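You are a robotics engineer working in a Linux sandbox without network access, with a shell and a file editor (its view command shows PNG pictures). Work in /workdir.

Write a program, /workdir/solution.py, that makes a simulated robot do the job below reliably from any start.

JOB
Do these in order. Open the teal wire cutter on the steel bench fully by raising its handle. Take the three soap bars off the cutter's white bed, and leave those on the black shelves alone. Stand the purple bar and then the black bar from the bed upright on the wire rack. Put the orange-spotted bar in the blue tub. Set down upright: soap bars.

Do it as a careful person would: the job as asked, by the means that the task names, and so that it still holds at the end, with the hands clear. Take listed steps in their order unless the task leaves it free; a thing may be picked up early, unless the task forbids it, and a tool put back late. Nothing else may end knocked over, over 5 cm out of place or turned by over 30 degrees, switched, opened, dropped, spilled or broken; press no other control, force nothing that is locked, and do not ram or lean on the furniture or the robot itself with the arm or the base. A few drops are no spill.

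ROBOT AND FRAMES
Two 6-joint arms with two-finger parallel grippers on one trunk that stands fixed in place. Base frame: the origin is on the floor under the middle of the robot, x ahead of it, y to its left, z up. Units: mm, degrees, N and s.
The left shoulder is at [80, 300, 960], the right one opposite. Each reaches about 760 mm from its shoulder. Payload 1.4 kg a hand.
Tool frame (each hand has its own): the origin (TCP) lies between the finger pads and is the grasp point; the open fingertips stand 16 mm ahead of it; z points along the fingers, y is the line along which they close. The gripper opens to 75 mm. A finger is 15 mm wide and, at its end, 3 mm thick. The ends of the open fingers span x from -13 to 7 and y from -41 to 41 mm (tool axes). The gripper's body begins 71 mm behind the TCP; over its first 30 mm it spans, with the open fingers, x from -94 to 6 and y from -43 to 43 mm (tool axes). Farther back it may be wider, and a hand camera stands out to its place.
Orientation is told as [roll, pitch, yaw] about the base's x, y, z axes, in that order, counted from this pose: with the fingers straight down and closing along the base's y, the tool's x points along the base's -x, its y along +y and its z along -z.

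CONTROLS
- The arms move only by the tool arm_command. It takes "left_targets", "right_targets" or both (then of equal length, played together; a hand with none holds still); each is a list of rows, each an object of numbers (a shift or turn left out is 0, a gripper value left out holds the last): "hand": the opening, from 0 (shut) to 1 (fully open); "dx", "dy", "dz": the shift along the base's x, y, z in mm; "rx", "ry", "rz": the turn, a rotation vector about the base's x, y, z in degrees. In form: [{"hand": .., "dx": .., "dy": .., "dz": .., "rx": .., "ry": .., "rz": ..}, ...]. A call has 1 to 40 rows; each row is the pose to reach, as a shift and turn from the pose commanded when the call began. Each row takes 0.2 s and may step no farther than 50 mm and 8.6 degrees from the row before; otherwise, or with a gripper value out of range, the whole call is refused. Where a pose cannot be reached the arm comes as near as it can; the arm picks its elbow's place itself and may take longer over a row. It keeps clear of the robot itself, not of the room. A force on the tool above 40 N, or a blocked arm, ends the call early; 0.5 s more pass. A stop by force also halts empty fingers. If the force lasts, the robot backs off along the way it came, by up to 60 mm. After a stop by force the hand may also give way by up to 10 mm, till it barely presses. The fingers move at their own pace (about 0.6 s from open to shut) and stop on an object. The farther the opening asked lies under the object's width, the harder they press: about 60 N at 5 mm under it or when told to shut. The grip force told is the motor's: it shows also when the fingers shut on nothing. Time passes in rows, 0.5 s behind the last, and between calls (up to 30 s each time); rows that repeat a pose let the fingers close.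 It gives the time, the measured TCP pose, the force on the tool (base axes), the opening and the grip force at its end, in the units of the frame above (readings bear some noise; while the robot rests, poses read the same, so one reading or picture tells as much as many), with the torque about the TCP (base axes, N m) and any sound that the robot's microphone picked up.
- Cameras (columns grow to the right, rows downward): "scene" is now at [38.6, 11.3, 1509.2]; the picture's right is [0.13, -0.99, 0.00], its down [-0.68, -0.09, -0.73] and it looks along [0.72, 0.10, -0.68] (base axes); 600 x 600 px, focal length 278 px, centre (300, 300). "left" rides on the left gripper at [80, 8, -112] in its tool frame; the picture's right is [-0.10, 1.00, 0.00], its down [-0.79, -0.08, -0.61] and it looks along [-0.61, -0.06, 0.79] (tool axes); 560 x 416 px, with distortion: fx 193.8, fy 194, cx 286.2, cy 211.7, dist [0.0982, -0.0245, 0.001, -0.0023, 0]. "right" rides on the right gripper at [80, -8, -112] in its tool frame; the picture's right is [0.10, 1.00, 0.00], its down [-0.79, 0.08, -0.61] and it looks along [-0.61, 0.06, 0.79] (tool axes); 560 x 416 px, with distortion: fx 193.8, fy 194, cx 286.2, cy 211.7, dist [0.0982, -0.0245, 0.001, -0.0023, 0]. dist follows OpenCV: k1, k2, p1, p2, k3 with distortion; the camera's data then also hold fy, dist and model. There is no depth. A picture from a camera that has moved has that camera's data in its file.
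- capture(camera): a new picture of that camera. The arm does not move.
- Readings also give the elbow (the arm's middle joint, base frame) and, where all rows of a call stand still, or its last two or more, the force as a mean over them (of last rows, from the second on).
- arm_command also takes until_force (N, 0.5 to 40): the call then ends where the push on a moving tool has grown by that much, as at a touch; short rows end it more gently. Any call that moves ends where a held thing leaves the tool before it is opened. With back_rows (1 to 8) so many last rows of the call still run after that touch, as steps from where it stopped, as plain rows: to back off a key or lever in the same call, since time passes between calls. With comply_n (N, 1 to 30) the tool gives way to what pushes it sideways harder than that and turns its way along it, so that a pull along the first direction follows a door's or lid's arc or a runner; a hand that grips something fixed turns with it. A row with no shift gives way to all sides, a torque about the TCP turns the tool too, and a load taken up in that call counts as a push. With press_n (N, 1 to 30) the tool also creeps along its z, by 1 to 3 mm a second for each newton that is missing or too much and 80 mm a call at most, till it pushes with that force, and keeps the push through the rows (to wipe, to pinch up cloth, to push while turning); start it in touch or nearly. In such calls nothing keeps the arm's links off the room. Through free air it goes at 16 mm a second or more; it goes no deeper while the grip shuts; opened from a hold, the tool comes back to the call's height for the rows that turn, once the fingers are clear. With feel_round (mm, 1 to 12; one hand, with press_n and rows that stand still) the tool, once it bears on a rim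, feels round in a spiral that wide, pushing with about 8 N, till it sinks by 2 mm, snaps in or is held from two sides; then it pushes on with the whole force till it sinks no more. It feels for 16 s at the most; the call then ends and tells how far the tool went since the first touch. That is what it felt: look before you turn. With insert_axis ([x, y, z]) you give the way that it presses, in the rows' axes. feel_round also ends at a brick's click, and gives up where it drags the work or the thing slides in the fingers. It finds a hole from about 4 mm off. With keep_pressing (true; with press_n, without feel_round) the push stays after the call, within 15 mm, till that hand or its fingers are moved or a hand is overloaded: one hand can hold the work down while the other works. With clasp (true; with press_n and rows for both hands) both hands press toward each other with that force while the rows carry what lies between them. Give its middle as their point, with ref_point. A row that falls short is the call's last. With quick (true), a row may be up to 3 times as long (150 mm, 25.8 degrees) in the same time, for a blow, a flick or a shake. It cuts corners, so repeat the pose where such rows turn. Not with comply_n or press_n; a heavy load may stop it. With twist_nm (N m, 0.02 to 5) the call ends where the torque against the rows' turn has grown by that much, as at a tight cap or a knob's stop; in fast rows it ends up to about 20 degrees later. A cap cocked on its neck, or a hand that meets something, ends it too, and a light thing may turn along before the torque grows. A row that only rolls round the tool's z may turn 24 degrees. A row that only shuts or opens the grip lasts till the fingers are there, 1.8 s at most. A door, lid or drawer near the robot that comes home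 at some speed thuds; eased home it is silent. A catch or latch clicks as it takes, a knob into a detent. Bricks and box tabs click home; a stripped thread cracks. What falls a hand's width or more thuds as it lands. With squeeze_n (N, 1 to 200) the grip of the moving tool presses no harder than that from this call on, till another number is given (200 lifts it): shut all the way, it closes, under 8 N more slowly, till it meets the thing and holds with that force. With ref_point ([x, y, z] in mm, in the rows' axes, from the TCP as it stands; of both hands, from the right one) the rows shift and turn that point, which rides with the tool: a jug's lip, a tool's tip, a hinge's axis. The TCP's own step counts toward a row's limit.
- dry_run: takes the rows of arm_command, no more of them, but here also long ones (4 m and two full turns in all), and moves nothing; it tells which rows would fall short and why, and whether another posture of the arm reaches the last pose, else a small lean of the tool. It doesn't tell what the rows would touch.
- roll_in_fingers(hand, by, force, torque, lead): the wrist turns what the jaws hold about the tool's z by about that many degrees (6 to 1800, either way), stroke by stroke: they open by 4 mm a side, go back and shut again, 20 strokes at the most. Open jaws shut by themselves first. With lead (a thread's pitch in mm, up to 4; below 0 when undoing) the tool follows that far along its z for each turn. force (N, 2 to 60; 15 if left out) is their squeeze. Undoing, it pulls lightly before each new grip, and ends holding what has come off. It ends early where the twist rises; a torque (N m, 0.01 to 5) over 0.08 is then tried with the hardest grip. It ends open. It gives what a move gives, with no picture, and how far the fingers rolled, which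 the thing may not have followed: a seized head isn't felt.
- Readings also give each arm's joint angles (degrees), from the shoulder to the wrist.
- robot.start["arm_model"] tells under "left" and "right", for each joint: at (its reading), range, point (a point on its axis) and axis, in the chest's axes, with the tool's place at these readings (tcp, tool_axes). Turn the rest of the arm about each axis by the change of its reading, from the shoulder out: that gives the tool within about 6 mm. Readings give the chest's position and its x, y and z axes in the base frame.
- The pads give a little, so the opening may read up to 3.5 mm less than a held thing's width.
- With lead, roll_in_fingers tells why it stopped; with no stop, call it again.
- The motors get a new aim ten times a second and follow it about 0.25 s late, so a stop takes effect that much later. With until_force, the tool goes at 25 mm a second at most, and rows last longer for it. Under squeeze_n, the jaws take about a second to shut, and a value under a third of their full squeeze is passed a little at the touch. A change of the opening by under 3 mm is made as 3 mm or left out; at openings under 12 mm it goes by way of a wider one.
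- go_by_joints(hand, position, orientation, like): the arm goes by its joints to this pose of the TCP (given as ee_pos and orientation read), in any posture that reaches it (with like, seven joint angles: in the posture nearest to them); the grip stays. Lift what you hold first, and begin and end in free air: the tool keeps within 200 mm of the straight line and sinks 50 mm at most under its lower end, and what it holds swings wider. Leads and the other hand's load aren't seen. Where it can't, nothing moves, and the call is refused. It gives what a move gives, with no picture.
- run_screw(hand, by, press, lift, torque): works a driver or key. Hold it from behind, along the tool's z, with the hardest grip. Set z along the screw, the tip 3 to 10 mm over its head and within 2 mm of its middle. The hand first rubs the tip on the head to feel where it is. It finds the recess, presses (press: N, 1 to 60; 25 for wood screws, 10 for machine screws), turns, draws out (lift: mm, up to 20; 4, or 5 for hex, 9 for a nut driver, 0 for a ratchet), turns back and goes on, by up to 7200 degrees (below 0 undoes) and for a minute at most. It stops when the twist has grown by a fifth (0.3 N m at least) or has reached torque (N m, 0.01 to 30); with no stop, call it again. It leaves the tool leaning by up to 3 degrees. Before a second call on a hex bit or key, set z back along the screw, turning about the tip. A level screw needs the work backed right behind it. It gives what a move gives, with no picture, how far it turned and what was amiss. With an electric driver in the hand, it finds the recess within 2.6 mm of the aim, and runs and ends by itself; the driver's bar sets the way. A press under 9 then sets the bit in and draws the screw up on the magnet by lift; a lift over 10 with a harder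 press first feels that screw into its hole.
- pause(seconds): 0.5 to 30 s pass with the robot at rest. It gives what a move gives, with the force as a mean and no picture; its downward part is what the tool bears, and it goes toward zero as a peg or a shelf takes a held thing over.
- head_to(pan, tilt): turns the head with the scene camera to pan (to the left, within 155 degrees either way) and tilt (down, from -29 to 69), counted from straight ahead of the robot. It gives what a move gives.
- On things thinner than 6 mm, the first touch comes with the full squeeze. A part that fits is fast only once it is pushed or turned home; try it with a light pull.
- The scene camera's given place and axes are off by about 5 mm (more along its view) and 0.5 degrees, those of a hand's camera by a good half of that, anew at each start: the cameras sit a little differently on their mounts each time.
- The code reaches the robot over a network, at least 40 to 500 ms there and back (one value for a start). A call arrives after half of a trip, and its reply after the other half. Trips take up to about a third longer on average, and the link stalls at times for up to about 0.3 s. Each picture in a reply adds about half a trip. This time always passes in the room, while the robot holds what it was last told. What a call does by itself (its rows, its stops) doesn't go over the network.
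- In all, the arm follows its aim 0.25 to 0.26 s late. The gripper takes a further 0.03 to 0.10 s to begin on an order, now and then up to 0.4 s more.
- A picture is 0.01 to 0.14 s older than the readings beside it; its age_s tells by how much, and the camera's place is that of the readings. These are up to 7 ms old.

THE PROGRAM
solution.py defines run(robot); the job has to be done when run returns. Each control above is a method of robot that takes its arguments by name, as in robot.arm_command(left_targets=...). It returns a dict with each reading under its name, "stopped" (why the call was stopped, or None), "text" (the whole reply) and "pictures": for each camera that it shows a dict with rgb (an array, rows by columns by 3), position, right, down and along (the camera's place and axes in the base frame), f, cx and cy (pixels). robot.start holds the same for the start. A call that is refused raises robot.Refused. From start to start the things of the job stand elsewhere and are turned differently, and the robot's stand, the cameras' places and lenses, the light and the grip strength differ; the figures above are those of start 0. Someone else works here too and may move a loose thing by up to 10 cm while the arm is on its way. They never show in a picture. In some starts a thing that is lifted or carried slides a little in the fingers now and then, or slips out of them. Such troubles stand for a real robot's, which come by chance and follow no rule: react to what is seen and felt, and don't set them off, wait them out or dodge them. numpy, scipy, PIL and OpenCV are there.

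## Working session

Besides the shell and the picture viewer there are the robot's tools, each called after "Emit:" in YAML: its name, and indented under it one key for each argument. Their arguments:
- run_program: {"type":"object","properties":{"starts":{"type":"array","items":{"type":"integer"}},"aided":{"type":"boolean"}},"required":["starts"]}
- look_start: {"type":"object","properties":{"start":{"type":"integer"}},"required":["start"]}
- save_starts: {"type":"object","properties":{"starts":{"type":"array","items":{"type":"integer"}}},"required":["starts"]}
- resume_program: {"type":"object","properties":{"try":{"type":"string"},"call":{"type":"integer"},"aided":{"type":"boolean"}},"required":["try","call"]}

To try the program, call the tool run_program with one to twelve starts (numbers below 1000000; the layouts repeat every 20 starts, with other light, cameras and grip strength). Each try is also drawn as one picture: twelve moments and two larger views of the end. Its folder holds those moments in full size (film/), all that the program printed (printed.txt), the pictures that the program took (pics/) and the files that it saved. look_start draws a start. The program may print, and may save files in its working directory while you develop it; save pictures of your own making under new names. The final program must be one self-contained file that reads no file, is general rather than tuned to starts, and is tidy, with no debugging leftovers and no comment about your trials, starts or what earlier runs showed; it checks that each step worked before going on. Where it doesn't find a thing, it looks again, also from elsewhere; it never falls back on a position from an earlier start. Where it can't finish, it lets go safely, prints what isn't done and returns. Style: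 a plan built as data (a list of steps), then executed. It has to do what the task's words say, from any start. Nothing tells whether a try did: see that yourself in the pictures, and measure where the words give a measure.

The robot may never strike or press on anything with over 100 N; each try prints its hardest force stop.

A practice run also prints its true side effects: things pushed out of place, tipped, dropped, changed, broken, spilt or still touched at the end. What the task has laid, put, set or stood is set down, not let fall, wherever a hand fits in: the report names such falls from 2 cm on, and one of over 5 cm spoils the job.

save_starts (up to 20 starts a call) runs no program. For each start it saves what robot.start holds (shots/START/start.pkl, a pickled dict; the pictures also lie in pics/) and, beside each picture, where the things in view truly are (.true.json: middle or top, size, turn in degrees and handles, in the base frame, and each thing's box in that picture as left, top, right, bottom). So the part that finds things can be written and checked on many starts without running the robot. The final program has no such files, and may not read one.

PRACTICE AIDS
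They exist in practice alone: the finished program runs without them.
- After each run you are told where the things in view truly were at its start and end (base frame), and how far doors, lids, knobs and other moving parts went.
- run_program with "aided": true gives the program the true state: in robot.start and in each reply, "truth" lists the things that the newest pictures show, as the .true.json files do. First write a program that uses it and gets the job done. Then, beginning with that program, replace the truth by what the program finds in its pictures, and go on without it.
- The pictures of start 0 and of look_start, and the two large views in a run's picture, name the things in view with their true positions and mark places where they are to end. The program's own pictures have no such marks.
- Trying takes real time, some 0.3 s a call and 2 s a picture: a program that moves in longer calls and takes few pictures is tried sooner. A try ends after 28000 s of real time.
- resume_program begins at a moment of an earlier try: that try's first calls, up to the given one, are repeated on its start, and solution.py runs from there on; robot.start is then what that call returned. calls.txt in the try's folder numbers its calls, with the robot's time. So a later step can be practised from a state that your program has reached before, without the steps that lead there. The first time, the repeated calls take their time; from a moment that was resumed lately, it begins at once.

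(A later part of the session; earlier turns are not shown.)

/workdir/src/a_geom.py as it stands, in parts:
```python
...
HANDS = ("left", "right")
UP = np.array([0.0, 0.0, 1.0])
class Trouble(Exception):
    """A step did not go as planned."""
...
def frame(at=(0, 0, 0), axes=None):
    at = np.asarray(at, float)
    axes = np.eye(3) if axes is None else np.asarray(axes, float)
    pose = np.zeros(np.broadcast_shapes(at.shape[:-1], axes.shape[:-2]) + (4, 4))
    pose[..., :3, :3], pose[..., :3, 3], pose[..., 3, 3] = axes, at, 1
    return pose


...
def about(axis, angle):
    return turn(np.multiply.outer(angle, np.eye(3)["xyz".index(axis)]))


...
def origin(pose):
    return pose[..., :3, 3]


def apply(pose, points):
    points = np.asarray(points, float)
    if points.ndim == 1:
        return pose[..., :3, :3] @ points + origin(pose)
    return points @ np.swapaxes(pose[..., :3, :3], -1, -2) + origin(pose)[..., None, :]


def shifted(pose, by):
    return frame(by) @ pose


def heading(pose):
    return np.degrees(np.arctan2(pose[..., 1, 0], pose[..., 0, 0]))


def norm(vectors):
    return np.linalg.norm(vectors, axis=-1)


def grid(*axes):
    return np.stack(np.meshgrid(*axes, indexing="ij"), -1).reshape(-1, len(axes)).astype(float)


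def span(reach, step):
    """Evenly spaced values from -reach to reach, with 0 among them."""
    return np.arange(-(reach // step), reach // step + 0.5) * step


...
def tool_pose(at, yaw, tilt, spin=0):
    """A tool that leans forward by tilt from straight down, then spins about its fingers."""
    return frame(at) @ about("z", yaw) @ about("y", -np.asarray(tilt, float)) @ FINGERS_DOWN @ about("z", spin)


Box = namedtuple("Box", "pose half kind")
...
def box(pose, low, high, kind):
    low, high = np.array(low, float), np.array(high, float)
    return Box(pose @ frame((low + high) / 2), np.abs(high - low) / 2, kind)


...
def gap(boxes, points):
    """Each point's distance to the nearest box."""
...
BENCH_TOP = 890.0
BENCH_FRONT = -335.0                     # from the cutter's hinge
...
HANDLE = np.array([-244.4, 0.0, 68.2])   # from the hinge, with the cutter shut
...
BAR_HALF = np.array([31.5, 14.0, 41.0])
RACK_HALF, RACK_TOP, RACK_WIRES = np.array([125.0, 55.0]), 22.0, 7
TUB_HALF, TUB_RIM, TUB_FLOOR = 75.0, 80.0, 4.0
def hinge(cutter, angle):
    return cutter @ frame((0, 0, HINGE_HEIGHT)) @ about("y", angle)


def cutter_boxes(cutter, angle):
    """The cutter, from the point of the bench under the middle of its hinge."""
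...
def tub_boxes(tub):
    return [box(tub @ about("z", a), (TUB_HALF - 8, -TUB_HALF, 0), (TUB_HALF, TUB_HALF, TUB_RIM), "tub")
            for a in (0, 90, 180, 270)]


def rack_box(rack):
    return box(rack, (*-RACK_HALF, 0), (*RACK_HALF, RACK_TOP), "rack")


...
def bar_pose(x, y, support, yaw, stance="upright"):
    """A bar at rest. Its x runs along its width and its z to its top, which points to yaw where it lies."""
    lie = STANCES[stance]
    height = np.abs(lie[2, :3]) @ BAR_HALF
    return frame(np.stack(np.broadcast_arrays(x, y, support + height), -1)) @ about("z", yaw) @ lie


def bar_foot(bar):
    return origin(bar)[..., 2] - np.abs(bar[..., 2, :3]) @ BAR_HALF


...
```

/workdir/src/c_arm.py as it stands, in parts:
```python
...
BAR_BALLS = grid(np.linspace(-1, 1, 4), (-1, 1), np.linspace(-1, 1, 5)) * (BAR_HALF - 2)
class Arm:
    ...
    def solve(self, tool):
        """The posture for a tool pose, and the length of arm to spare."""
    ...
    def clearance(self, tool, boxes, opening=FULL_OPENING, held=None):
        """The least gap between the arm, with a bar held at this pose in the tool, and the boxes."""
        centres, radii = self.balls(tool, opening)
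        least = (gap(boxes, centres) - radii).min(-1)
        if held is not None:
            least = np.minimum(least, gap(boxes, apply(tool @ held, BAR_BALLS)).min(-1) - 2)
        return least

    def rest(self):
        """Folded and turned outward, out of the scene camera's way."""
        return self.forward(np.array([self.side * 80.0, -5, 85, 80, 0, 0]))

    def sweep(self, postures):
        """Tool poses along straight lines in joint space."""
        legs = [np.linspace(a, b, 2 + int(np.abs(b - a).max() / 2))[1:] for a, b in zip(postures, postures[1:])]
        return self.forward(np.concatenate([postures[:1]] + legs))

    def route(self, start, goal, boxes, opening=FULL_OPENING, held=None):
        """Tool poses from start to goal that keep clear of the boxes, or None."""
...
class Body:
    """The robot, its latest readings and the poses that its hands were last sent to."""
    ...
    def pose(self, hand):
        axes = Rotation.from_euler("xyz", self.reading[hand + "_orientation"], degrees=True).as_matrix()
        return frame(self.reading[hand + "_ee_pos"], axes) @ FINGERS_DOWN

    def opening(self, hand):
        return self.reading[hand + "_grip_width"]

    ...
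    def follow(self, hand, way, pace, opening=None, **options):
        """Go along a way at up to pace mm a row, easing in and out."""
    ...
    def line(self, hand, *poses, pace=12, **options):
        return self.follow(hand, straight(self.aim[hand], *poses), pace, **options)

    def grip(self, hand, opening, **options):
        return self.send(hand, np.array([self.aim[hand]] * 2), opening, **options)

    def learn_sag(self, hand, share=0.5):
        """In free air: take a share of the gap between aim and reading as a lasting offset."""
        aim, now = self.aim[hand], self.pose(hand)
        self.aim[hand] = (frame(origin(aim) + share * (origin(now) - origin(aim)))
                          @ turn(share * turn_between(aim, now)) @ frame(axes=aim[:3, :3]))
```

```bash
cd /workdir && cat > src/d_plan.py <<'E'


# ---------------------------------------------------------------- planning grasps and set-downs

def grasp_set():
    """Tool poses in a bar's frame, the bar's size between the fingers, and a price for each."""
    grasps = []
    for yaw, tilt in itertools.product((0, 90, 180, 270), range(-175, 181, 5)):
        tool = tool_pose((0, 0, 0), yaw, tilt)
        from_top = np.sign(round(-tool[2, 2], 3))
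        if yaw % 180 == 0:
            for height in (12, 20) if tilt > 55 else (12,):
                at = UP * height * from_top - 3 * tool[:3, 2]
                grasps.append((shifted(tool, at), 2 * BAR_HALF[1], abs(tilt - 55) / 25 + (height - 12) / 10))
        elif tilt % 10 == 0:
            at = UP * 8 * from_top - np.array([0, 9 * np.sign(round(tool[1, 2], 3)), 0])
            grasps.append((shifted(tool, at), 2 * BAR_HALF[0], 8.0))
    return [np.array(column) for column in zip(*grasps)]


GRASPS, GRASP_WIDTHS, GRASP_PRICES = grasp_set()
Move = namedtuple("Move", "hand grasp site spot final")


class Site:
    """Where a bar rests: how high it is lifted from there and how it is then drawn clear."""

    def __init__(self, name, lift, shun=(0, 0, 0), draw=(0, 0, 0), stand_off=80):
        self.name, self.stand_off = name, stand_off
        self.lift = UP * lift + shun
        self.clear = UP * lift + draw

    def exit(self, tool):
        return [tool, shifted(tool, self.lift), shifted(tool, self.clear)]

    def entry(self, tool):
        return tool @ frame((0, 0, -self.stand_off))


def visit_prices(arm, site, bars, boxes, chosen=None):
    """What it costs to work on each bar pose with each grasp; inf where it cannot be done."""
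    tools = bars[:, None] @ GRASPS[None]
    price = np.full(tools.shape[:2], np.inf)
    able = tools[..., 2, 2] < -0.25
    if chosen is not None:
        able &= chosen
    spots, grasps = np.nonzero(able)
    tools = tools[spots, grasps]
    stations = site.exit(tools) + [site.entry(tools), tools @ frame((0, 0, -site.stand_off / 2))]
    margin = np.min([arm.margin(s) for s in stations], 0)
    keep = np.nonzero(margin > 3)[0]
    room = np.full(len(tools), 99.0)
    for station in stations:
        room[keep] = np.minimum(room[keep], arm.clearance(station[keep], boxes))
        keep = keep[room[keep] > 0.5]
    price[spots[keep], grasps[keep]] = (np.maximum(0, 1 - margin[keep] / 20) ** 2 * 6
                                        + np.maximum(0, 1 - room[keep] / 25) ** 2 * 10)
    return price


def plan_moves(arms, bar, site, goal, goal_spots, goal_prices, rests, rest_site, boxes):
    """Ways to move a bar next, the best first: to its goal, or to a rest from where another grasp gets it on."""
    direct, staged, here = [], [], {}
    for hand, arm in arms.items():
        here[hand] = visit_prices(arm, site, bar[None], boxes)[0] + GRASP_PRICES
        if np.isfinite(here[hand]).any():
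            there = visit_prices(arm, goal, goal_spots, boxes, np.isfinite(here[hand])) + goal_prices[:, None]
            total = there + here[hand]
            direct += [(total[s, g], Move(hand, g, goal, goal_spots[s], True)) for s, g in np.argwhere(np.isfinite(total))]
    if not direct or min(price for price, _ in direct) > 14:
        at_rest = {hand: visit_prices(arm, rest_site, rests, boxes) + GRASP_PRICES for hand, arm in arms.items()}
        onward = {hand: (visit_prices(arm, goal, goal_spots, boxes) + goal_prices[:, None]).min(0)
                  for hand, arm in arms.items()}
        for _ in range(2):
            from_rest = np.min([(at_rest[hand] + onward[hand]).min(1) for hand in arms], 0) + 10
            onward = {hand: np.minimum(onward[hand], (at_rest[hand] + from_rest[:, None]).min(0)) for hand in arms}
        for hand in arms:
            total = at_rest[hand] - GRASP_PRICES + from_rest[:, None] + here[hand]
            staged += [(total[s, g], Move(hand, g, rest_site, rests[s], False)) for s, g in np.argwhere(np.isfinite(total))]
    return sorted(direct + staged, key=lambda option: option[0])
E
cat > dev/aided.py <<'E'

import pickle
NAMES = {"purple": "lavender soap bar", "black": "charcoal soap bar", "orange": "orange-spotted soap bar"}
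class Aided:
    def __init__(s, robot):
        s.robot = robot; s.b = Body(robot); s.T = {}; s.log = []; s.note(robot.start)
        s.placed = []
    def note(s, r):
        for t in r['truth']:
            if 'centre' in t: s.T[t['name']] = t
            elif t['name'] == 'wire drying rack' : s.T.setdefault('racktop', t); s.T['racktop'] = t
    def cap(s, cam, tag):
        old = {k: (v.get('centre', v.get('top')), v.get('yaw')) for k, v in s.T.items()}
        r = s.robot.capture(camera=cam); s.note(r)
        for k, v in s.T.items():
            c = v.get('centre', v.get('top'))
            if k in old and 'peg' not in k and 'crumb' not in k and 'handle' not in k and k != s.carry and norm(np.array(c) - old[k][0]) > 4: print('   MOVED', k, old[k], c, v.get('yaw'), v.get('tilt'), tag)
        s.log.append(dict(cam=cam, tag=tag, pic=r['pictures'][cam], T=dict(s.T), seen=[t['name'] for t in r['truth']], reading={k: v for k, v in s.b.reading.items() if k not in ('pictures', 'truth', 'text')}, carry=s.carry))
    carry = None
    def cutter(s):
        p = s.T['soap cutter handle']['pivot']; return frame((p[0], p[1], BENCH_TOP))
    def bar(s, n):
        t = s.T[NAMES[n]]; c = t['centre']
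        return bar_pose(c[0], c[1], t['foot_top_z'][0], t['yaw'] + 90)
    def rack(s):
        t = s.T['racktop']; return frame((*t['top'][:2], BENCH_TOP)) @ about('z', t['yaw'])
    def tub(s):
        t = s.T['scrap tub']; return frame((*t['centre'][:2], BENCH_TOP)) @ about('z', t['yaw'])
    def boxes(s, but=None):
        C = s.cutter()
        B = cutter_boxes(C, s.T['soap cutter handle']['now']) + tub_boxes(s.tub()) + [rack_box(s.rack()), box(C, (BENCH_FRONT, -1500, -40), (600, 1500, 0), 'bench')]
        B += [Box(s.bar(n), BAR_HALF + 1, 'soap') for n in NAMES if n != but and NAMES[n] in s.T]
        B += [box(C, (-250, -790, 0), (-190, -690, 228), 'bottle'), box(C, (-150, -620, 0), (-50, -540, 33), 'sponge')]
        return B
    def say(s, tag, h, cut):
        p = s.b.pose(h); a = s.b.aim[h]
        print(tag, h, origin(p).round(), 'e', (origin(p) - origin(a)).round(1), 'F', s.b.reading[h + '_wrist_force'], 'w', s.b.opening(h), cut or '', [k + str(v) for k, v in s.b.reading.items() if 'sound' in k or 'heard' in k] or '')
    def travel(s, h, goal, but=None, held=None, pace=38):
        w = s.b.arms[h].route(s.b.aim[h], goal, s.boxes(but), s.b.opening(h), held)
        if w is None: raise Trouble('no route')
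        cut = s.b.follow(h, w, pace)
        if cut: s.say('travel', h, cut)
        s.b.learn_sag(h)
        return cut
    def park(s, h): s.travel(h, s.b.arms[h].rest())
    def open(s):
        C = s.cutter(); a0 = s.T['soap cutter handle']['now']; best = []
        for h, arm in s.b.arms.items():
            for y, yaw, tilt, spin, deep in itertools.product((-120, -80, -40, 0, 40, 80, 120), (-30, -15, 0, 15, 30), (75, 90, 105), (90, -90), (6, -4)):
                def at(a, back=0): return tool_pose(apply(hinge(C, a), HANDLE + (0, y, 0)), yaw, tilt, spin) @ frame((0, 0, deep - back))
                W = np.array([at(a0, 80), at(a0), at(62), at(76), at(76, 80)])
                m = arm.margin(W).min()
                if m > 0: best.append((min(m, 25) - abs(yaw)/6 - abs(tilt - 90)/5 + deep/2, h, (y, yaw, tilt, spin, deep), W))
        best.sort(key=lambda o: -o[0])
        for sc, h, par, W in best:
            bx = [b for b in cutter_boxes(C, a0) if b.half[1] != 174]
            if s.b.arms[h].clearance(W[:2], bx).min() > 4: break
        y, yaw, tilt, spin, deep = par; print('handle', h, par, round(sc, 1), round(s.b.arms[h].clearance(W[:2], bx).min(), 1))
        s.travel(h, W[0]); s.cap(h, 'handle_pre')
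        s.b.line(h, W[1]); s.b.grip(h, 0); s.say('grip', h, None)
        for lo, hi in ((a0, 74), (74, 77), (77, 80), (80, 83)):
            cut = s.b.line(h, *[at(a) for a in np.linspace(lo, hi, 6)[1:]], pace=8); s.cap('scene', 'handle'); s.say('to %d is %s' % (hi, s.T['soap cutter handle']['now']), h, cut)
        s.b.aim[h] = s.b.aim[h]; s.b.grip(h, 75); s.say('rel', h, None)
        s.b.line(h, at(76, 80), pace=20); s.cap(h, 'handle_post'); s.park(h); s.cap('scene', 'parked')
        print('angle', s.T['soap cutter handle']['now'])
    def move(s, n, goal):
        C = s.cutter(); bar = s.bar(n)
        if s.T[NAMES[n]]['tilt'] > 10: raise Trouble('fallen ' + str(s.T[NAMES[n]]))
        loc = apply(np.linalg.inv(C), origin(bar))
        site = Site('bed', 46, (-np.clip(loc[0] + 130 - 31.5 - 6, -2, 22), 0, 0), (-(loc[0] + 185), 0, 0)) if abs(bar_foot(bar) - 923) < 3 else Site('bench', 48)
        if goal == 'rack':
            G = grid((-75, -55, -30, 0, 30, 55, 75), np.arange(-60, 61, 10)); R = s.rack()
            spots = R @ bar_pose(G[:, 0], 0, RACK_TOP, 90 + G[:, 1])
            far = norm(origin(spots) - apply(C, (-330, 0, 0)))
            prices = (np.abs(G[:, 1])/35)**3 + (np.abs(np.abs(G[:, 0]) - 55)/25)**2 + (0 if s.placed else (far.max() - far)/40)
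            gs = Site('rack', 50)
        else:
            G = grid((0,), np.arange(0, 180, 15)); spots = s.tub() @ bar_pose(20, 20, TUB_FLOOR, G[:, 1]); prices = 0*G[:, 0]; gs = Site('tub', 100, stand_off=110)
        B = s.boxes(n)
        G = grid(np.arange(-290, -100, 45), np.arange(-450, 451, 75), np.arange(0, 180, 20)); rests = C @ bar_pose(G[:, 0], G[:, 1], 0, G[:, 2])
        rests = rests[gap([b for b in B if b.kind != 'bench'], apply(rests, BAR_BALLS)).min(1) > 25]
        opts = plan_moves(s.b.arms, bar, site, gs, spots, prices, rests, Site('bench', 48), B)
        pr, m = opts[0]; h = m.hand; g = GRASPS[m.grasp]; tool = bar @ g
        print(n, 'plan', round(pr, 1), h, 'tilt', round(math.degrees(math.acos(-g[2, 2]))), 'z', g[2, 3].round(), m.site.name, origin(m.spot).round(), heading(m.spot).round())
        hi = shifted(site.entry(tool), (-60, 0, 130))
        if s.b.arms[h].margin(hi) > 2: s.travel(h, hi); s.cap(h, 'survey')
        s.travel(h, site.entry(tool)); s.cap(h, 'pre'); s.cap('scene', 'pre')
        if norm(origin(s.bar(n)) - origin(bar)) > 6: s.park(h); s.cap('scene', 'parked'); return False
        cut = s.b.line(h, tool); s.say('at', h, cut); s.cap(h, 'at')
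        if norm(origin(s.bar(n)) - origin(bar)) > 6: s.b.line(h, site.entry(tool)); s.park(h); s.cap('scene', 'parked'); return False
        s.carry = NAMES[n]
        s.b.grip(h, 0); s.say('grip', h, None); s.cap(h, 'grip')
        def inhand(tag):
            s.cap(h, tag); t = s.T[NAMES[n]]; print('    inhand', tag, (np.array(t['centre']) - origin(s.b.pose(h))).round(), 'tilt', t['tilt'], 'w', s.b.opening(h), s.b.reading[h + '_finger_force'])
            if s.b.opening(h) < 15:
                print('   LOST', t); s.carry = None; s.cap('scene', 'lost'); s.b.grip(h, 75); s.b.line(h, site.exit(tool)[-1]); s.park(h); s.cap('scene', 'parked'); print('   LOST', s.T[NAMES[n]]); return True
        if inhand('grip'): return False
        cut = s.b.line(h, *site.exit(tool)[1:], pace=14); s.say('exit', h, cut)
        if inhand('lifted'): return False
        place = m.spot @ g; goalpose = s.rack() if goal == 'rack' else s.tub()
        s.travel(h, m.site.exit(place)[-1], n, np.linalg.inv(g), pace=28)
        if inhand('preplace'): return False
        s.cap('scene', 'preplace')
        new = s.rack() if goal == 'rack' else s.tub()
        if m.final and norm(origin(new) - origin(goalpose)) > 4:
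            place = new @ np.linalg.inv(goalpose) @ place; s.travel(h, m.site.exit(place)[-1], n, np.linalg.inv(g), pace=28)
        cut = s.b.line(h, shifted(place, (0, 0, 16)), pace=14); s.say('near', h, cut); inhand('near')
        cut = s.b.line(h, shifted(place, (0, 0, -14)), pace=4, until_force=6); s.say('down %.1f' % (origin(s.b.pose(h))[2] - origin(place)[2]), h, cut); inhand('down')
        print('    foot', s.T[NAMES[n]]['foot_top_z'])
        s.b.grip(h, 60); s.carry = None; s.cap(h, 'released')
        s.b.line(h, m.site.entry(s.b.aim[h]), pace=16); s.cap(h, 'after'); s.b.grip(h, 75)
        s.park(h); s.cap('scene', 'parked'); t = s.T[NAMES[n]]
        print(n, 'ends', (np.array(t['centre']) - origin(m.spot)).round(), t['tilt'], t['foot_top_z'])
        if m.final and goal == 'rack': s.placed.append(n)
        return m.final
def run(robot):
    s = Aided(robot)
    try:
        C = s.cutter()
        for h in HANDS:
            p = s.b.pose(h)
            if origin(p)[2] < 1000: s.b.line(h, shifted(p, (-25, 0, 130)), pace=30)
            s.b.follow(h, s.b.arms[h].sweep(np.array([s.b.arms[h].solve(x)[0] for x in (s.b.aim[h], s.b.arms[h].rest())])), 38)
        robot.head_to(pan=math.degrees(math.atan2(C[1, 3] - 50, C[0, 3] - 150)), tilt=45)
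        s.cap('scene', 'parked')
        s.open()
        for n, goal in (('purple', 'rack'), ('black', 'rack'), ('orange', 'tub')):
            for k in range(4):
                if s.move(n, goal): break
    except Trouble as e: print('TROUBLE', e)
    finally: pickle.dump(s.log, open('log.pkl', 'wb'))
E
cat src/a_geom.py src/c_arm.py src/d_plan.py dev/aided.py > solution.py
```

```text
(no output)
```

Emit:
run_program:
  starts: [0]
  aided: true

```text
start 0: the program crashed; ended at 171 s after 99 calls; force stops 0; side effects: lavender tipped; lavender was dropped, not set down; lavender soap bar was let fall 6 cm into its place; picture: runs/005_start0/film.png
truly, at the start (base frame, mm): soap cutter handle middle [684.0, 100.0, 1054.0], turned to 50.0 degrees (shut 0.0, open 74.0); lavender soap bar middle [623.0, -59.0, 965.0], turned -99.0 degrees; wire drying rack top [554.0, -253.0, 912.0], turned 93.0 degrees; charcoal soap bar middle [605.0, 56.0, 965.0], turned 92.0 degrees; orange-spotted soap bar middle [605.0, 200.0, 965.0], turned 90.0 degrees; scrap tub middle [500.0, 410.0, 930.0], turned 90.0 degrees; wire drying rack middle [554.0, -253.0, 901.0], turned 93.0 degrees; sponge middle [600.0, -480.0, 906.0]; eleventh wire peg middle [578.0, 248.0, 1104.0], turned to -0.0 degrees (shut 0.0, open 360.0); wire soap cutter middle [574.0, 100.0, 922.0], turned 90.0 degrees; alcohol spray bottle middle [480.0, -640.0, 1002.0], turned -90.0 degrees
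truly, at the end (base frame, mm): soap cutter handle middle [759.0, 100.0, 1039.0], turned to 86.0 degrees (shut 0.0, open 74.0); lavender soap bar middle [474.0, -203.0, 918.0], turned 3.0 degrees; wire drying rack top [554.0, -253.0, 912.0], turned 93.0 degrees; charcoal soap bar middle [565.0, -306.0, 953.0], turned 94.0 degrees; orange-spotted soap bar middle [605.0, 200.0, 965.0], turned 90.0 degrees; scrap tub middle [500.0, 410.0, 930.0], turned 90.0 degrees; alcohol spray bottle middle [480.0, -640.0, 1002.0], turned -90.0 degrees
truly, parts that move: soap cutter handle turns from 0 (shut) to 74 (open) degrees: 50 at the start, 49.9 to 86 on the way, 86 at the end; eleventh wire peg turns from 0 (shut) to 360 (open) degrees: -0 at the start, -0 to -0 on the way, -0 at the end; seventh wire peg turns from 0 (shut) to 360 (open) degrees: -0 at the start, -0 to -0 on the way, -0 at the end; eighth wire peg turns from 0 (shut) to 360 (open) degrees: -0 at the start, -0.3 to -0 on the way, -0.3 at the end; sixth wire peg turns from 0 (shut) to 360 (open) degrees: 0 at the start, 0 to 0 on the way, 0 at the end; ninth wire peg turns from 0 (shut) to 360 (open) degrees: 0 at the start, 0 to 0 on the way, 0 at the end; fifth wire peg turns from 0 (shut) to 360 (open) degrees: 0 at the start, 0 to 0 on the way, 0 at the end; tenth wire peg turns from 0 (shut) to 360 (open) degrees: -0 at the start, -0 to -0 on the way, -0 at the end
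 8.0 rack [ 557. -308.  953.] -147.0
at right [415.  20. 942.] e [-0.1  0.3  3.5] F [0.7, -0.6, 2.0] w 74.9  
grip right [416.  20. 943.] e [0.9 0.2 3.7] F [-0.5, -1.8, 1.9] w 62.7  
    inhand grip [ -1.   9. -11.] tilt 0 w 62.7 60.2
exit right [412.  18. 971.] e [ -3.3  -2.5 -15.8] F [-1.1, -1.2, -4.0] w 62.7  
    inhand lifted [ -1.   8. -12.] tilt 3 w 62.7 60.2
    inhand preplace [  5.  -6. -10.] tilt 2 w 62.7 59.7
near right [ 550. -298.  972.] e [-1.7  2.4 -4.5] F [4.5, 1.6, 0.7] w 62.7  
    inhand near [  5.  -7. -10.] tilt 2 w 62.7 59.9
down 3.4 right [ 553. -299.  964.] e [0. 0. 0.] F [-0.8, -0.8, -1.1] w 62.7 stopped in row 6 (right hand): the force on the tool changed by as much as was asked; the commanded pose now lies on the row's line, as far along as the tool got 
    inhand down [  5.  -8. -10.] tilt 2 w 62.7 59.9
    foot [912.0, 997.0]
   MOVED lavender soap bar ([558.0, -307.0, 954.0], 124.0) [521.0, -255.0, 990.0] 124.0 2 after
   MOVED lavender soap bar ([521.0, -255.0, 990.0], 124.0) [474.0, -203.0, 918.0] 3.0 99 parked
purple ends [-83. 105. -35.] 99 [889.0, 947.0]
black plan 1.0 right tilt 70 z 13.0 rack [ 557. -308.  953.] -177.0
at right [602.  56. 980.] e [-0.7  1.3  2.5] F [-0.5, -0.4, 0.0] w 74.9  
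grip right [602.  55. 979.] e [-0.6  0.4  1.9] F [-3.9, -3.0, 0.4] w 27.4  
    inhand grip [  3.   2. -14.] tilt 1 w 27.4 59.4
exit right [ 514.   56. 1002.] e [  1.7   0.9 -21.5] F [8.0, 8.5, -1.0] w 27.4  
    inhand lifted [  5.  -1. -16.] tilt 3 w 27.4 60.4
    inhand preplace [  3.   2. -11.] tilt 1 w 27.4 59.8
near right [ 550. -307.  978.] e [-3.7  1.4 -3.9] F [0.7, 1.6, 1.0] w 27.4  
    inhand near [  4.   2. -10.] tilt 2 w 27.4 60.7
down -1.0 right [ 557. -307.  965.] e [ 2.8  0.8 13. ] F [-0.4, 0.7, 2.6] w 27.4  
    inhand down [ 4.  1. -9.] tilt 5 w 27.4 59.8
    foot [911.0, 1000.0]
   MOVED charcoal soap bar ([561.0, -306.0, 956.0], 94.0) [565.0, -306.0, 953.0] 94.0 0 released
black ends [8. 2. 0.] 0 [912.0, 995.0]
Traceback (most recent call last):
  File "solution.py", line 597, in run
    if s.move(n, goal): break
       ~~~~~~^^^^^^^^^
  File "solution.py", line 551, in move
    pr, m = opts[0]; h = m.hand; g = GRASPS[m.grasp]; tool = bar @ g
            ~~~~^^^
IndexError: list index out of range
```

```bash
cd /workdir; cut -c1-260 runs/005_start0/printed.txt | head -26
```

```text
handle left (80, 30, 75, -90, -4) -9.7 1.9
grip left [ 589.  178. 1165.] e [-2.6  0.3  1.5] F [-0.7, 0.6, 1.5] w 21.7  
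to 74 is 72.3 left [ 686.  179. 1188.] e [-8.7  0.9  1.7] F [-10.1, 3.9, -3.6] w 20.9  
to 77 is 75.2 left [ 698.  179. 1188.] e [0. 0. 0.] F [-4.7, 1.6, 0.5] w 20.5 out of reach 
to 80 is 76.5 left [ 703.  179. 1188.] e [0. 0. 0.] F [-2.2, 1.6, 2.8] w 20.5 out of reach 
to 83 is 77.1 left [ 706.  179. 1188.] e [0. 0. 0.] F [-0.7, 0.1, 3.0] w 20.9 out of reach 
rel left [ 710.  180. 1192.] e [4.4 1.2 4.2] F [-2.0, 1.2, -0.4] w 74.5  
angle 86.0
purple plan 19.1 right tilt 55 z 14.0 bench [410.  25. 931.] 0.0
at right [618. -57. 978.] e [-2.8  1.3 -0.1] F [-11.6, -6.7, -2.0] w 74.9  
grip right [620. -57. 979.] e [-1.   1.4  1.3] F [-5.5, -4.0, 0.2] w 27.4  
    inhand grip [  3.   0. -14.] tilt 1 w 27.4 60.2
exit right [ 513.  -57. 1008.] e [  0.8   1.9 -16.1] F [6.7, 5.2, -0.4] w 27.4  
    inhand lifted [  5.  -1. -16.] tilt 2 w 27.4 59.8
    inhand preplace [  5.  -0. -17.] tilt 3 w 27.4 59.9
near right [406.  25. 959.] e [-1.6  0.2 -1.5] F [0.2, 1.9, 0.3] w 27.4  
    inhand near [  5.  -0. -17.] tilt 3 w 27.4 59.6
down 5.6 right [409.  28. 950.] e [0. 0. 0.] F [-2.3, -3.0, -0.7] w 27.4 stopped in row 9 (right hand): the force on the tool changed by as much as was asked; the commanded pose now lies on the row's line, as far along as the tool got 
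    inhand down [  5.   0. -16.] tilt 5 w 27.4 60.0
    foot [890.0, 979.0]
purple ends [5. 4. 1.] 0 [890.0, 973.0]
purple plan 9.1 right tilt 50 z 8.0 rack [ 557. -308.  953.] -147.0
at right [415.  20. 942.] e [-0.1  0.3  3.5] F [0.7, -0.6, 2.0] w 74.9  
grip right [416.  20. 943.] e [0.9 0.2 3.7] F [-0.5, -1.8, 1.9] w 62.7  
    inhand grip [ -1.   9. -11.] tilt 0 w 62.7 60.2
exit right [412.  18. 971.] e [ -3.3  -2.5 -15.8] F [-1.1, -1.2, -4.0] w 62.7  
```

```bash
cd /workdir && python3 - <<'E'
s=open('dev/aided.py').read()
a=s.index("    def open(s):"); b=s.index("    def move(s")
s=s[:a]+'''    def open(s):
        C = s.cutter(); a0 = s.T['soap cutter handle']['now']; best = []
        G = grid(span(120, 30), span(30, 10), (80, 90, 100), (90, -90), (4, -5)); ends = np.arange(72, 85.1, 1)
        bx = [b for b in s.boxes() if b.half[1] != 174]
        def at(G, a, back=0): return tool_pose(apply(hinge(C, a), HANDLE + G[..., :1]*(0, 1, 0)), G[..., 1], G[..., 2], G[..., 3]) @ frame(UP*(G[..., 4:] - back))
        for h, arm in s.b.arms.items():
            m = np.min([arm.margin(at(G, a, bk)) for a, bk in ((a0, 70), (a0, 0), (62, 0), (72, 70))], 0)
            reach = np.cumprod([arm.margin(at(G, a)) > 2 for a in ends], 0).sum(0)
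            room = np.minimum(arm.clearance(at(G, a0), bx, 46), arm.clearance(at(G, a0, 35), bx, 46))
            sc = np.where((m > 3) & (room > 4) & (reach > 0), 2*reach + np.minimum(m, 20)/4 + np.minimum(room, 15)/2 - np.abs(G[:, 1])/10 - np.abs(G[:, 2] - 90)/10 + G[:, 4]/3, -99)
            k = sc.argmax(); best.append((sc[k], h, G[k], ends[reach[k]-1], room[k]))
        sc, h, g, end, room = max(best, key=lambda o: o[0]); print('handle', h, g, round(sc, 1), end, room)
        s.b.grip(h, 46); s.travel(h, at(g, a0, 70)); s.cap(h, 'handle_pre')
        s.b.line(h, at(g, a0)); s.say('at', h, None); s.b.grip(h, 0); s.say('grip', h, None)
        cut = s.b.line(h, *[at(g, a) for a in np.linspace(a0, end, 8)[1:]], pace=10); s.cap('scene', 'handle'); s.say('to %d is %s' % (end, s.T['soap cutter handle']['now']), h, cut)
        s.b.grip(h, 46); s.say('rel', h, None)
        s.b.line(h, at(g, end, 70), pace=20); s.cap('scene', 'handle2')
        print('angle', s.T['soap cutter handle']['now'])
        if s.T['soap cutter handle']['now'] < 80:
            g = g.copy(); g[4] = 0; s.b.grip(h, 9); s.b.line(h, at(g, end, 40)); s.say('pre nudge', h, None); s.b.learn_sag(h, 1)
            far = [a for a in np.arange(74, 86) if s.b.arms[h].margin(at(g, a, 22)) > 1][-1]
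            cut = s.b.line(h, at(g, far, 22), pace=8); s.say('nudge %d' % far, h, cut); s.b.line(h, at(g, end, 70), pace=20)
        s.park(h); s.b.grip(h, 75); s.cap('scene', 'parked')
        print('angle', s.T['soap cutter handle']['now'])
'''+s[b:]
s=s.replace("np.arange(-60, 61, 10)); R = s.rack()","np.arange(-60, 61, 10), (90, 270)); R = s.rack()").replace("90 + G[:, 1])","G[:, 2] + G[:, 1])").replace("np.arange(0, 180, 15))","np.arange(0, 360, 15))").replace("np.arange(0, 180, 20))","np.arange(0, 360, 30))")
s=s.replace("s.b.grip(h, 60); s.carry","s.b.grip(h, min(75, GRASP_WIDTHS[m.grasp] + 30)); s.carry")
s=s.replace("        if inhand('grip'): return False\n        cut = s.b.line(h, *site.exit(tool)[1:], pace=14); s.say('exit', h, cut)","""        if s.b.opening(h) < 15: return False
        s.b.aim[h] = shifted(s.b.aim[h], (0, 0, -15))
        cut = s.b.line(h, site.exit(tool)[1], pace=12); s.say('lift', h, cut); s.b.learn_sag(h, 0.8)
        if s.b.opening(h) < 15: inhand('lift'); return False
        cut = s.b.line(h, *site.exit(tool)[1:], pace=14); s.say('exit', h, cut)""")
s=s.replace("s.say('grip', h, None); s.cap(h, 'grip')","s.say('grip', h, None)")
s=s.replace("s.say('near', h, cut); inhand('near')","s.say('near', h, cut)")
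s=s.replace("cut = s.b.line(h, shifted(place, (0, 0, -14)), pace=4, until_force=6)","cut = s.b.line(h, shifted(place, (0, 0, -20)), pace=5)")
s=s.replace("s.carry = None; s.cap(h, 'released')","s.carry = None; s.b.aim[h] = shifted(s.b.aim[h], (0, 0, 15))")
s=s.replace("s.b.line(h, m.site.entry(s.b.aim[h]), pace=16)","s.b.line(h, m.site.entry(place), pace=16)")
s=s.replace("s.cap(h, 'pre'); s.cap('scene', 'pre')","s.cap(h, 'pre')")
s=s.replace("s.b.line(h, site.exit(tool)[-1]); s.park(h)","s.b.aim[h] = s.b.pose(h); s.park(h)")
s=s.replace("'F', s.b.reading[h + '_wrist_force'], ","")
s=s.replace("cut or '',","(cut or '')[:60],")
open('dev/aided.py','w').write(s)
E
cat src/a_geom.py src/c_arm.py src/d_plan.py dev/aided.py > solution.py
```

```text
(no output)
```

Emit:
run_program:
  starts: [7,1,6]
  aided: true

```text
start 7: the program crashed; ended at 178 s after 111 calls; force stops 0; side effects: none; picture: runs/006_start7/film.png
truly, at the start (base frame, mm): soap cutter handle middle [784.0, 200.0, 1054.0], turned to 50.0 degrees (shut 0.0, open 74.0); lavender soap bar middle [705.0, 44.0, 965.0], turned 88.0 degrees; wire drying rack top [711.0, -159.0, 912.0], turned 11.0 degrees; charcoal soap bar middle [705.0, 156.0, 965.0], turned 92.0 degrees; orange-spotted soap bar middle [705.0, 300.0, 965.0], turned 90.0 degrees; scrap tub middle [600.0, 510.0, 930.0], turned 90.0 degrees; soap crumb middle [482.0, 444.0, 891.0], turned 170.0 degrees; sponge middle [700.0, -380.0, 906.0]; alcohol spray bottle middle [580.0, -540.0, 1002.0], turned -90.0 degrees; wire soap cutter middle [674.0, 200.0, 922.0], turned 90.0 degrees; wire drying rack middle [711.0, -159.0, 901.0], turned 11.0 degrees
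truly, at the end (base frame, mm): soap cutter handle middle [859.0, 200.0, 1039.0], turned to 86.0 degrees (shut 0.0, open 74.0); lavender soap bar middle [681.0, -159.0, 953.0], turned 139.0 degrees; wire drying rack top [715.0, -158.0, 912.0], turned 11.0 degrees; charcoal soap bar middle [681.0, -150.0, 1037.0], turned 140.0 degrees; orange-spotted soap bar middle [705.0, 300.0, 965.0], turned 90.0 degrees; scrap tub middle [600.0, 510.0, 930.0], turned 90.0 degrees
truly, parts that move: soap cutter handle turns from 0 (shut) to 74 (open) degrees: 50 at the start, 50 to 86 on the way, 86 at the end; sixth wire peg turns from 0 (shut) to 360 (open) degrees: 0 at the start, 0 to 0 on the way, -0 at the end; seventh wire peg turns from 0 (shut) to 360 (open) degrees: -0 at the start, -0.1 to -0 on the way, -0.1 at the end; fifth wire peg turns from 0 (shut) to 360 (open) degrees: 0 at the start, 0 to 0 on the way, 0 at the end; eighth wire peg turns from 0 (shut) to 360 (open) degrees: -0 at the start, -0 to -0 on the way, -0 at the end; fourth wire peg turns from 0 (shut) to 360 (open) degrees: -0 at the start, -0 to -0 on the way, -0 at the end; ninth wire peg turns from 0 (shut) to 360 (open) degrees: 0 at the start, 0 to 0 on the way, 0 at the end; second wire peg turns from 0 (shut) to 360 (open) degrees: -0 at the start, -0 to -0 on the way, -0 at the end
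2  
    inhand lifted [  3.  -2. -12.] tilt 2 w 27.2 54.5
    inhand preplace [  2.   4. -13.] tilt 3 w 27.2 54.0
near right [ 656. -172.  977.] e [ 0.5 -0.3 -5.6] w 27.2  
down 0.5 right [ 662. -169.  967.] e [ 6.1  2.4 20.5] w 27.2  
    inhand down [  4.   3. -13.] tilt 1 w 27.2 53.6
    foot [912.0, 996.0]
purple ends [8. 3. 0.] 0 [912.0, 995.0]
black plan 15.6 left tilt 65 z 13.0 bench [510. -25. 931.] 180.0
at left [702. 154. 982.] e [-0.2 -1.   4.6] w 75.0  
grip left [702. 154. 982.] e [ 0.1 -1.1  4.9] w 27.5  
lift left [ 701.  154. 1028.] e [-3.6 -0.5  4.8] w 27.2  
exit left [ 614.  158. 1012.] e [  1.5   3.4 -11.1] w 27.2  
    inhand lifted [  3.   3. -17.] tilt 6 w 27.2 53.4
    inhand preplace [  5.   6. -16.] tilt 6 w 27.2 53.9
near left [508. -23. 963.] e [0.5 2.  3.1] w 27.2  
down 4.6 left [513. -28. 949.] e [ 5.9 -3.3 24.6] w 27.2  
    inhand down [  5.   5. -15.] tilt 4 w 27.2 54.1
    foot [890.0, 978.0]
black ends [9. 3. 1.] 0 [890.0, 973.0]
black plan 5.2 right tilt 60 z 14.0 rack [ 657. -169.  953.] -129.0
at right [514. -22. 941.] e [-2.3 -0.2 -3.7] w 75.0  
grip right [515. -21. 941.] e [-1.4  1.1 -3.1] w 27.2  
lift right [514. -22. 983.] e [-2.7 -0.1 -9.8] w 27.2  
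exit right [516. -22. 995.] e [-0.7  0.   2.7] w 27.2  
    inhand lifted [  4.   0. -10.] tilt 2 w 27.2 54.0
    inhand preplace [  4.   7. -12.] tilt 2 w 27.2 53.6
near right [ 662. -166. 1047.] e [ 6.5  5.9 64.3] w 27.2  
down 75.5 right [ 670. -160. 1042.] e [14.6 11.3 95.5] w 27.2  
   MOVED lavender soap bar ([667.0, -166.0, 954.0], 140.0) [681.0, -162.0, 953.0] 141.0 0 down
   MOVED racktop ([711.0, -159.0, 912.0], 11.0) [715.0, -158.0, 912.0] 11.0 None down
   MOVED wire drying rack ([711.0, -159.0, 901.0], 11.0) [715.0, -158.0, 901.0] 11.0 0 down
    inhand down [ 4.  6. -5.] tilt 5 w 27.2 54.1
    foot [995.0, 1080.0]
   MOVED charcoal soap bar ([674.0, -154.0, 1037.0], 142.0) [681.0, -150.0, 1037.0] 140.0 0 after
black ends [24. 19. 84.] 0 [995.0, 1079.0]
Traceback (most recent call last):
  File "solution.py", line 604, in run
    if s.move(n, goal): break
       ~~~~~~^^^^^^^^^
  File "solution.py", line 555, in move
    pr, m = opts[0]; h = m.hand; g = GRASPS[m.grasp]; tool = bar @ g
            ~~~~^^^
IndexError: list index out of range

start 1: the program crashed; ended at 109 s after 61 calls; force stops 0; side effects: none; picture: runs/006_start1/film.png
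truly, at the start (base frame, mm): soap cutter handle middle [634.0, 350.0, 1054.0], turned to 50.0 degrees (shut 0.0, open 74.0); lavender soap bar middle [555.0, 194.0, 965.0], turned 88.0 degrees; wire drying rack top [422.0, -48.0, 912.0], turned -152.0 degrees; charcoal soap bar middle [555.0, 306.0, 965.0], turned 92.0 degrees; scrap tub middle [450.0, 660.0, 930.0], turned 90.0 degrees; alcohol spray bottle middle [430.0, -390.0, 1002.0], turned -90.0 degrees; alcohol spray bottle trigger middle [430.0, -359.0, 1070.0], turned to -0.0 degrees (shut 0.0, open 20.0); seventh wire peg middle [528.0, 384.0, 1104.0], turned to -0.0 degrees (shut 0.0, open 360.0); first wire peg middle [528.0, 213.0, 1104.0], turned to 0.0 degrees (shut 0.0, open 360.0); eighth wire peg middle [528.0, 413.0, 1104.0], turned to -0.0 degrees (shut 0.0, open 360.0); ninth wire peg middle [528.0, 441.0, 1104.0], turned to 0.0 degrees (shut 0.0, open 360.0); wire soap cutter middle [524.0, 350.0, 922.0], turned 90.0 degrees; tenth wire peg middle [528.0, 470.0, 1104.0], turned to -0.0 degrees (shut 0.0, open 360.0); eleventh wire peg middle [528.0, 498.0, 1104.0], turned to -0.0 degrees (shut 0.0, open 360.0); wire drying rack middle [422.0, -48.0, 901.0], turned -152.0 degrees; sponge middle [550.0, -230.0, 906.0]
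truly, at the end (base frame, mm): soap cutter handle middle [709.0, 350.0, 1039.0], turned to 86.0 degrees (shut 0.0, open 74.0); lavender soap bar middle [381.0, -72.0, 953.0], turned 29.0 degrees; wire drying rack top [422.0, -48.0, 912.0], turned -152.0 degrees; charcoal soap bar middle [478.0, -18.0, 953.0], turned 28.0 degrees; orange-spotted soap bar middle [555.0, 450.0, 965.0], turned 90.0 degrees; scrap tub middle [450.0, 660.0, 930.0], turned 90.0 degrees; alcohol spray bottle middle [430.0, -390.0, 1002.0], turned -90.0 degrees
truly, parts that move: soap cutter handle turns from 0 (shut) to 74 (open) degrees: 50 at the start, 50 to 86 on the way, 86 at the end; alcohol spray bottle trigger turns from 0 (shut) to 20 (open) degrees: -0 at the start, -0 to -0 on the way, -0 at the end; seventh wire peg turns from 0 (shut) to 360 (open) degrees: -0 at the start, -0 to -0 on the way, -0 at the end; first wire peg turns from 0 (shut) to 360 (open) degrees: 0 at the start, 0 to 0 on the way, 0 at the end; eighth wire peg turns from 0 (shut) to 360 (open) degrees: -0 at the start, -0 to -0 on the way, -0 at the end; ninth wire peg turns from 0 (shut) to 360 (open) degrees: 0 at the start, 0 to 0 on the way, 0 at the end; tenth wire peg turns from 0 (shut) to 360 (open) degrees: -0 at the start, -0 to -0 on the way, -0 at the end; eleventh wire peg turns from 0 (shut) to 360 (open) degrees: -0 at the start, -0 to -0 on the way, -0 at the end
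handle left [-120.    0.   80.   90.    4.] 38.4 85.0 10.075445175170898
at left [ 546.  231. 1160.] e [-3.   0.8 -0.9] w 46.0  
grip left [ 547.  230. 1172.] e [-1.9  0.5 11.1] w 19.4  
to 85 is 83.8 left [ 698.  230. 1192.] e [-2.7 -0.3 11.9] w 16.3  
rel left [ 698.  229. 1202.] e [-3.  -1.1 22. ] w 46.2  
angle 86.0
angle 86.0
purple plan 0.2 left tilt 55 z 14.0 rack [373. -74. 953.] 118.0
at left [549. 196. 975.] e [-3.5  1.4 -2.3] w 75.0  
grip left [551. 196. 977.] e [-1.8  1.1 -0.9] w 27.3  
lift left [ 551.  196. 1022.] e [-3.9  1.3 -2.1] w 27.3  
exit left [ 464.  196. 1028.] e [1.4 1.1 4.4] w 27.3  
    inhand lifted [  5.   4. -13.] tilt 2 w 27.3 57.7
    inhand preplace [  3.   5. -15.] tilt 4 w 27.3 56.5
near left [374. -69. 990.] e [1.2 2.9 7.3] w 27.3  
down 2.0 left [377. -74. 969.] e [ 4.8 -2.8 22. ] w 27.3  
    inhand down [  4.   6. -14.] tilt 4 w 27.3 57.5
    foot [911.0, 999.0]
purple ends [8. 2. 0.] 0 [912.0, 995.0]
black plan 0.0 left tilt 55 z 14.0 rack [471. -22. 953.] 118.0
at left [550. 304. 974.] e [-3.  -0.9 -3.5] w 75.0  
grip left [551. 304. 975.] e [-1.5 -0.5 -2.6] w 27.3  
lift left [ 551.  304. 1019.] e [-3.1 -1.  -5.1] w 27.3  
exit left [ 462.  304. 1032.] e [-0.1 -0.5  7.8] w 27.3  
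    inhand lifted [  5.  -0. -12.] tilt 2 w 27.3 57.2
    inhand preplace [  2.   4. -11.] tilt 3 w 27.3 57.0
near left [472. -18. 992.] e [3.1 2.3 9.7] w 27.3  
down -1.3 left [475. -21. 965.] e [ 5.9 -0.7 18.7] w 27.3  
    inhand down [  3.   5. -10.] tilt 3 w 27.3 57.3
    foot [912.0, 998.0]
black ends [7. 4. 0.] 0 [912.0, 995.0]
Traceback (most recent call last):
  File "solution.py", line 604, in run
    if s.move(n, goal): break
       ~~~~~~^^^^^^^^^
  File "solution.py", line 555, in move
    pr, m = opts[0]; h = m.hand; g = GRASPS[m.grasp]; tool = bar @ g
            ~~~~^^^
IndexError: list index out of range

start 6: the program crashed; ended at 41 s after 21 calls; force stops 0; side effects: none; picture: runs/006_start6/film.png
truly, at the start (base frame, mm): soap cutter handle middle [634.0, 150.0, 1054.0], turned to 50.0 degrees (shut 0.0, open 74.0); lavender soap bar middle [590.0, -14.0, 965.0], turned 88.0 degrees; wire drying rack top [508.0, -237.0, 912.0], turned -145.0 degrees; charcoal soap bar middle [555.0, 106.0, 965.0], turned 92.0 degrees; orange-spotted soap bar middle [555.0, 250.0, 965.0], turned 90.0 degrees; scrap tub middle [450.0, 460.0, 930.0], turned 90.0 degrees; alcohol spray bottle trigger middle [430.0, -559.0, 1070.0], turned to -0.0 degrees (shut 0.0, open 20.0); alcohol spray bottle middle [430.0, -590.0, 1002.0], turned -90.0 degrees; seventh wire peg middle [528.0, 184.0, 1104.0], turned to -0.0 degrees (shut 0.0, open 360.0); sixth wire peg middle [528.0, 155.0, 1104.0], turned to 0.0 degrees (shut 0.0, open 360.0); fifth wire peg middle [528.0, 127.0, 1104.0], turned to 0.0 degrees (shut 0.0, open 360.0); fourth wire peg middle [528.0, 98.0, 1104.0], turned to -0.0 degrees (shut 0.0, open 360.0); wire soap cutter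 middle [524.0, 150.0, 922.0], turned 90.0 degrees; third wire peg middle [528.0, 70.0, 1104.0], turned to -0.0 degrees (shut 0.0, open 360.0); sponge middle [550.0, -430.0, 906.0]; second wire peg middle [528.0, 41.0, 1104.0], turned to -0.0 degrees (shut 0.0, open 360.0)
truly, at the end (base frame, mm): soap cutter handle middle [646.0, 150.0, 1055.0], turned to 55.3 degrees (shut 0.0, open 74.0); lavender soap bar middle [590.0, -14.0, 965.0], turned 88.0 degrees; wire drying rack top [508.0, -237.0, 912.0], turned -145.0 degrees; charcoal soap bar middle [554.0, 105.0, 965.0], turned 91.0 degrees; orange-spotted soap bar middle [555.0, 250.0, 965.0], turned 90.0 degrees; scrap tub middle [450.0, 460.0, 930.0], turned 90.0 degrees; fifth wire peg middle [545.0, 127.0, 1114.0], turned to -0.0 degrees (shut 0.0, open 360.0); fourth wire peg middle [545.0, 98.0, 1114.0], turned to -0.5 degrees (shut 0.0, open 360.0); third wire peg middle [545.0, 70.0, 1114.0], turned to 0.0 degrees (shut 0.0, open 360.0); second wire peg middle [545.0, 41.0, 1114.0], turned to -0.0 degrees (shut 0.0, open 360.0); first wire peg middle [545.0, 13.0, 1114.0], turned to 0.0 degrees (shut 0.0, open 360.0); wire soap cutter middle [524.0, 150.0, 922.0], turned 90.0 degrees; alcohol spray bottle middle [430.0, -590.0, 1002.0], turned -90.0 degrees; alcohol spray bottle trigger middle [430.0, -559.0, 1070.0], turned to -0.0 degrees (shut 0.0, open 20.0)
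truly, parts that move: soap cutter handle turns from 0 (shut) to 74 (open) degrees: 50 at the start, 50 to 86 on the way, 55.3 at the end; alcohol spray bottle trigger turns from 0 (shut) to 20 (open) degrees: -0 at the start, -0 to -0 on the way, -0 at the end; seventh wire peg turns from 0 (shut) to 360 (open) degrees: -0 at the start, -0 to -0 on the way, -0 at the end; sixth wire peg turns from 0 (shut) to 360 (open) degrees: 0 at the start, 0 to 0 on the way, 0 at the end; fifth wire peg turns from 0 (shut) to 360 (open) degrees: 0 at the start, 0 to 0 on the way, -0 at the end; fourth wire peg turns from 0 (shut) to 360 (open) degrees: -0 at the start, -0.5 to -0 on the way, -0.5 at the end; third wire peg turns from 0 (shut) to 360 (open) degrees: -0 at the start, -0 to -0 on the way, 0 at the end; second wire peg turns from 0 (shut) to 360 (open) degrees: -0 at the start, -0 to -0 on the way, -0 at the end
handle left [-90.   0.  80. -90.   4.] 38.4 85.0 10.075445175170898
at left [ 546.   59. 1164.] e [-3.1 -0.7  2.7] w 46.1  
grip left [ 547.   59. 1176.] e [-1.7 -1.4 14.4] w 19.7  
to 85 is 84.4 left [ 700.   59. 1194.] e [-0.2 -0.7 14.7] w 16.3  
rel left [ 700.   59. 1207.] e [0. 0. 0.] w 46.1  
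angle 74.9
pre nudge left [ 656.   64. 1199.] e [-1.6  4.  11.9] w 18.7  
nudge 85 left [ 678.   62. 1196.] e [ 3.1  1.6 12. ] w 18.2  
travel left [ 534.  175. 1208.] e [0. 0. 0.] w 9.8 stopped in row 6 (left hand): the held thing left the tool;  
angle 55.3
Traceback (most recent call last):
  File "solution.py", line 604, in run
    if s.move(n, goal): break
       ~~~~~~^^^^^^^^^
  File "solution.py", line 555, in move
    pr, m = opts[0]; h = m.hand; g = GRASPS[m.grasp]; tool = bar @ g
            ~~~~^^^
IndexError: list index out of range
```

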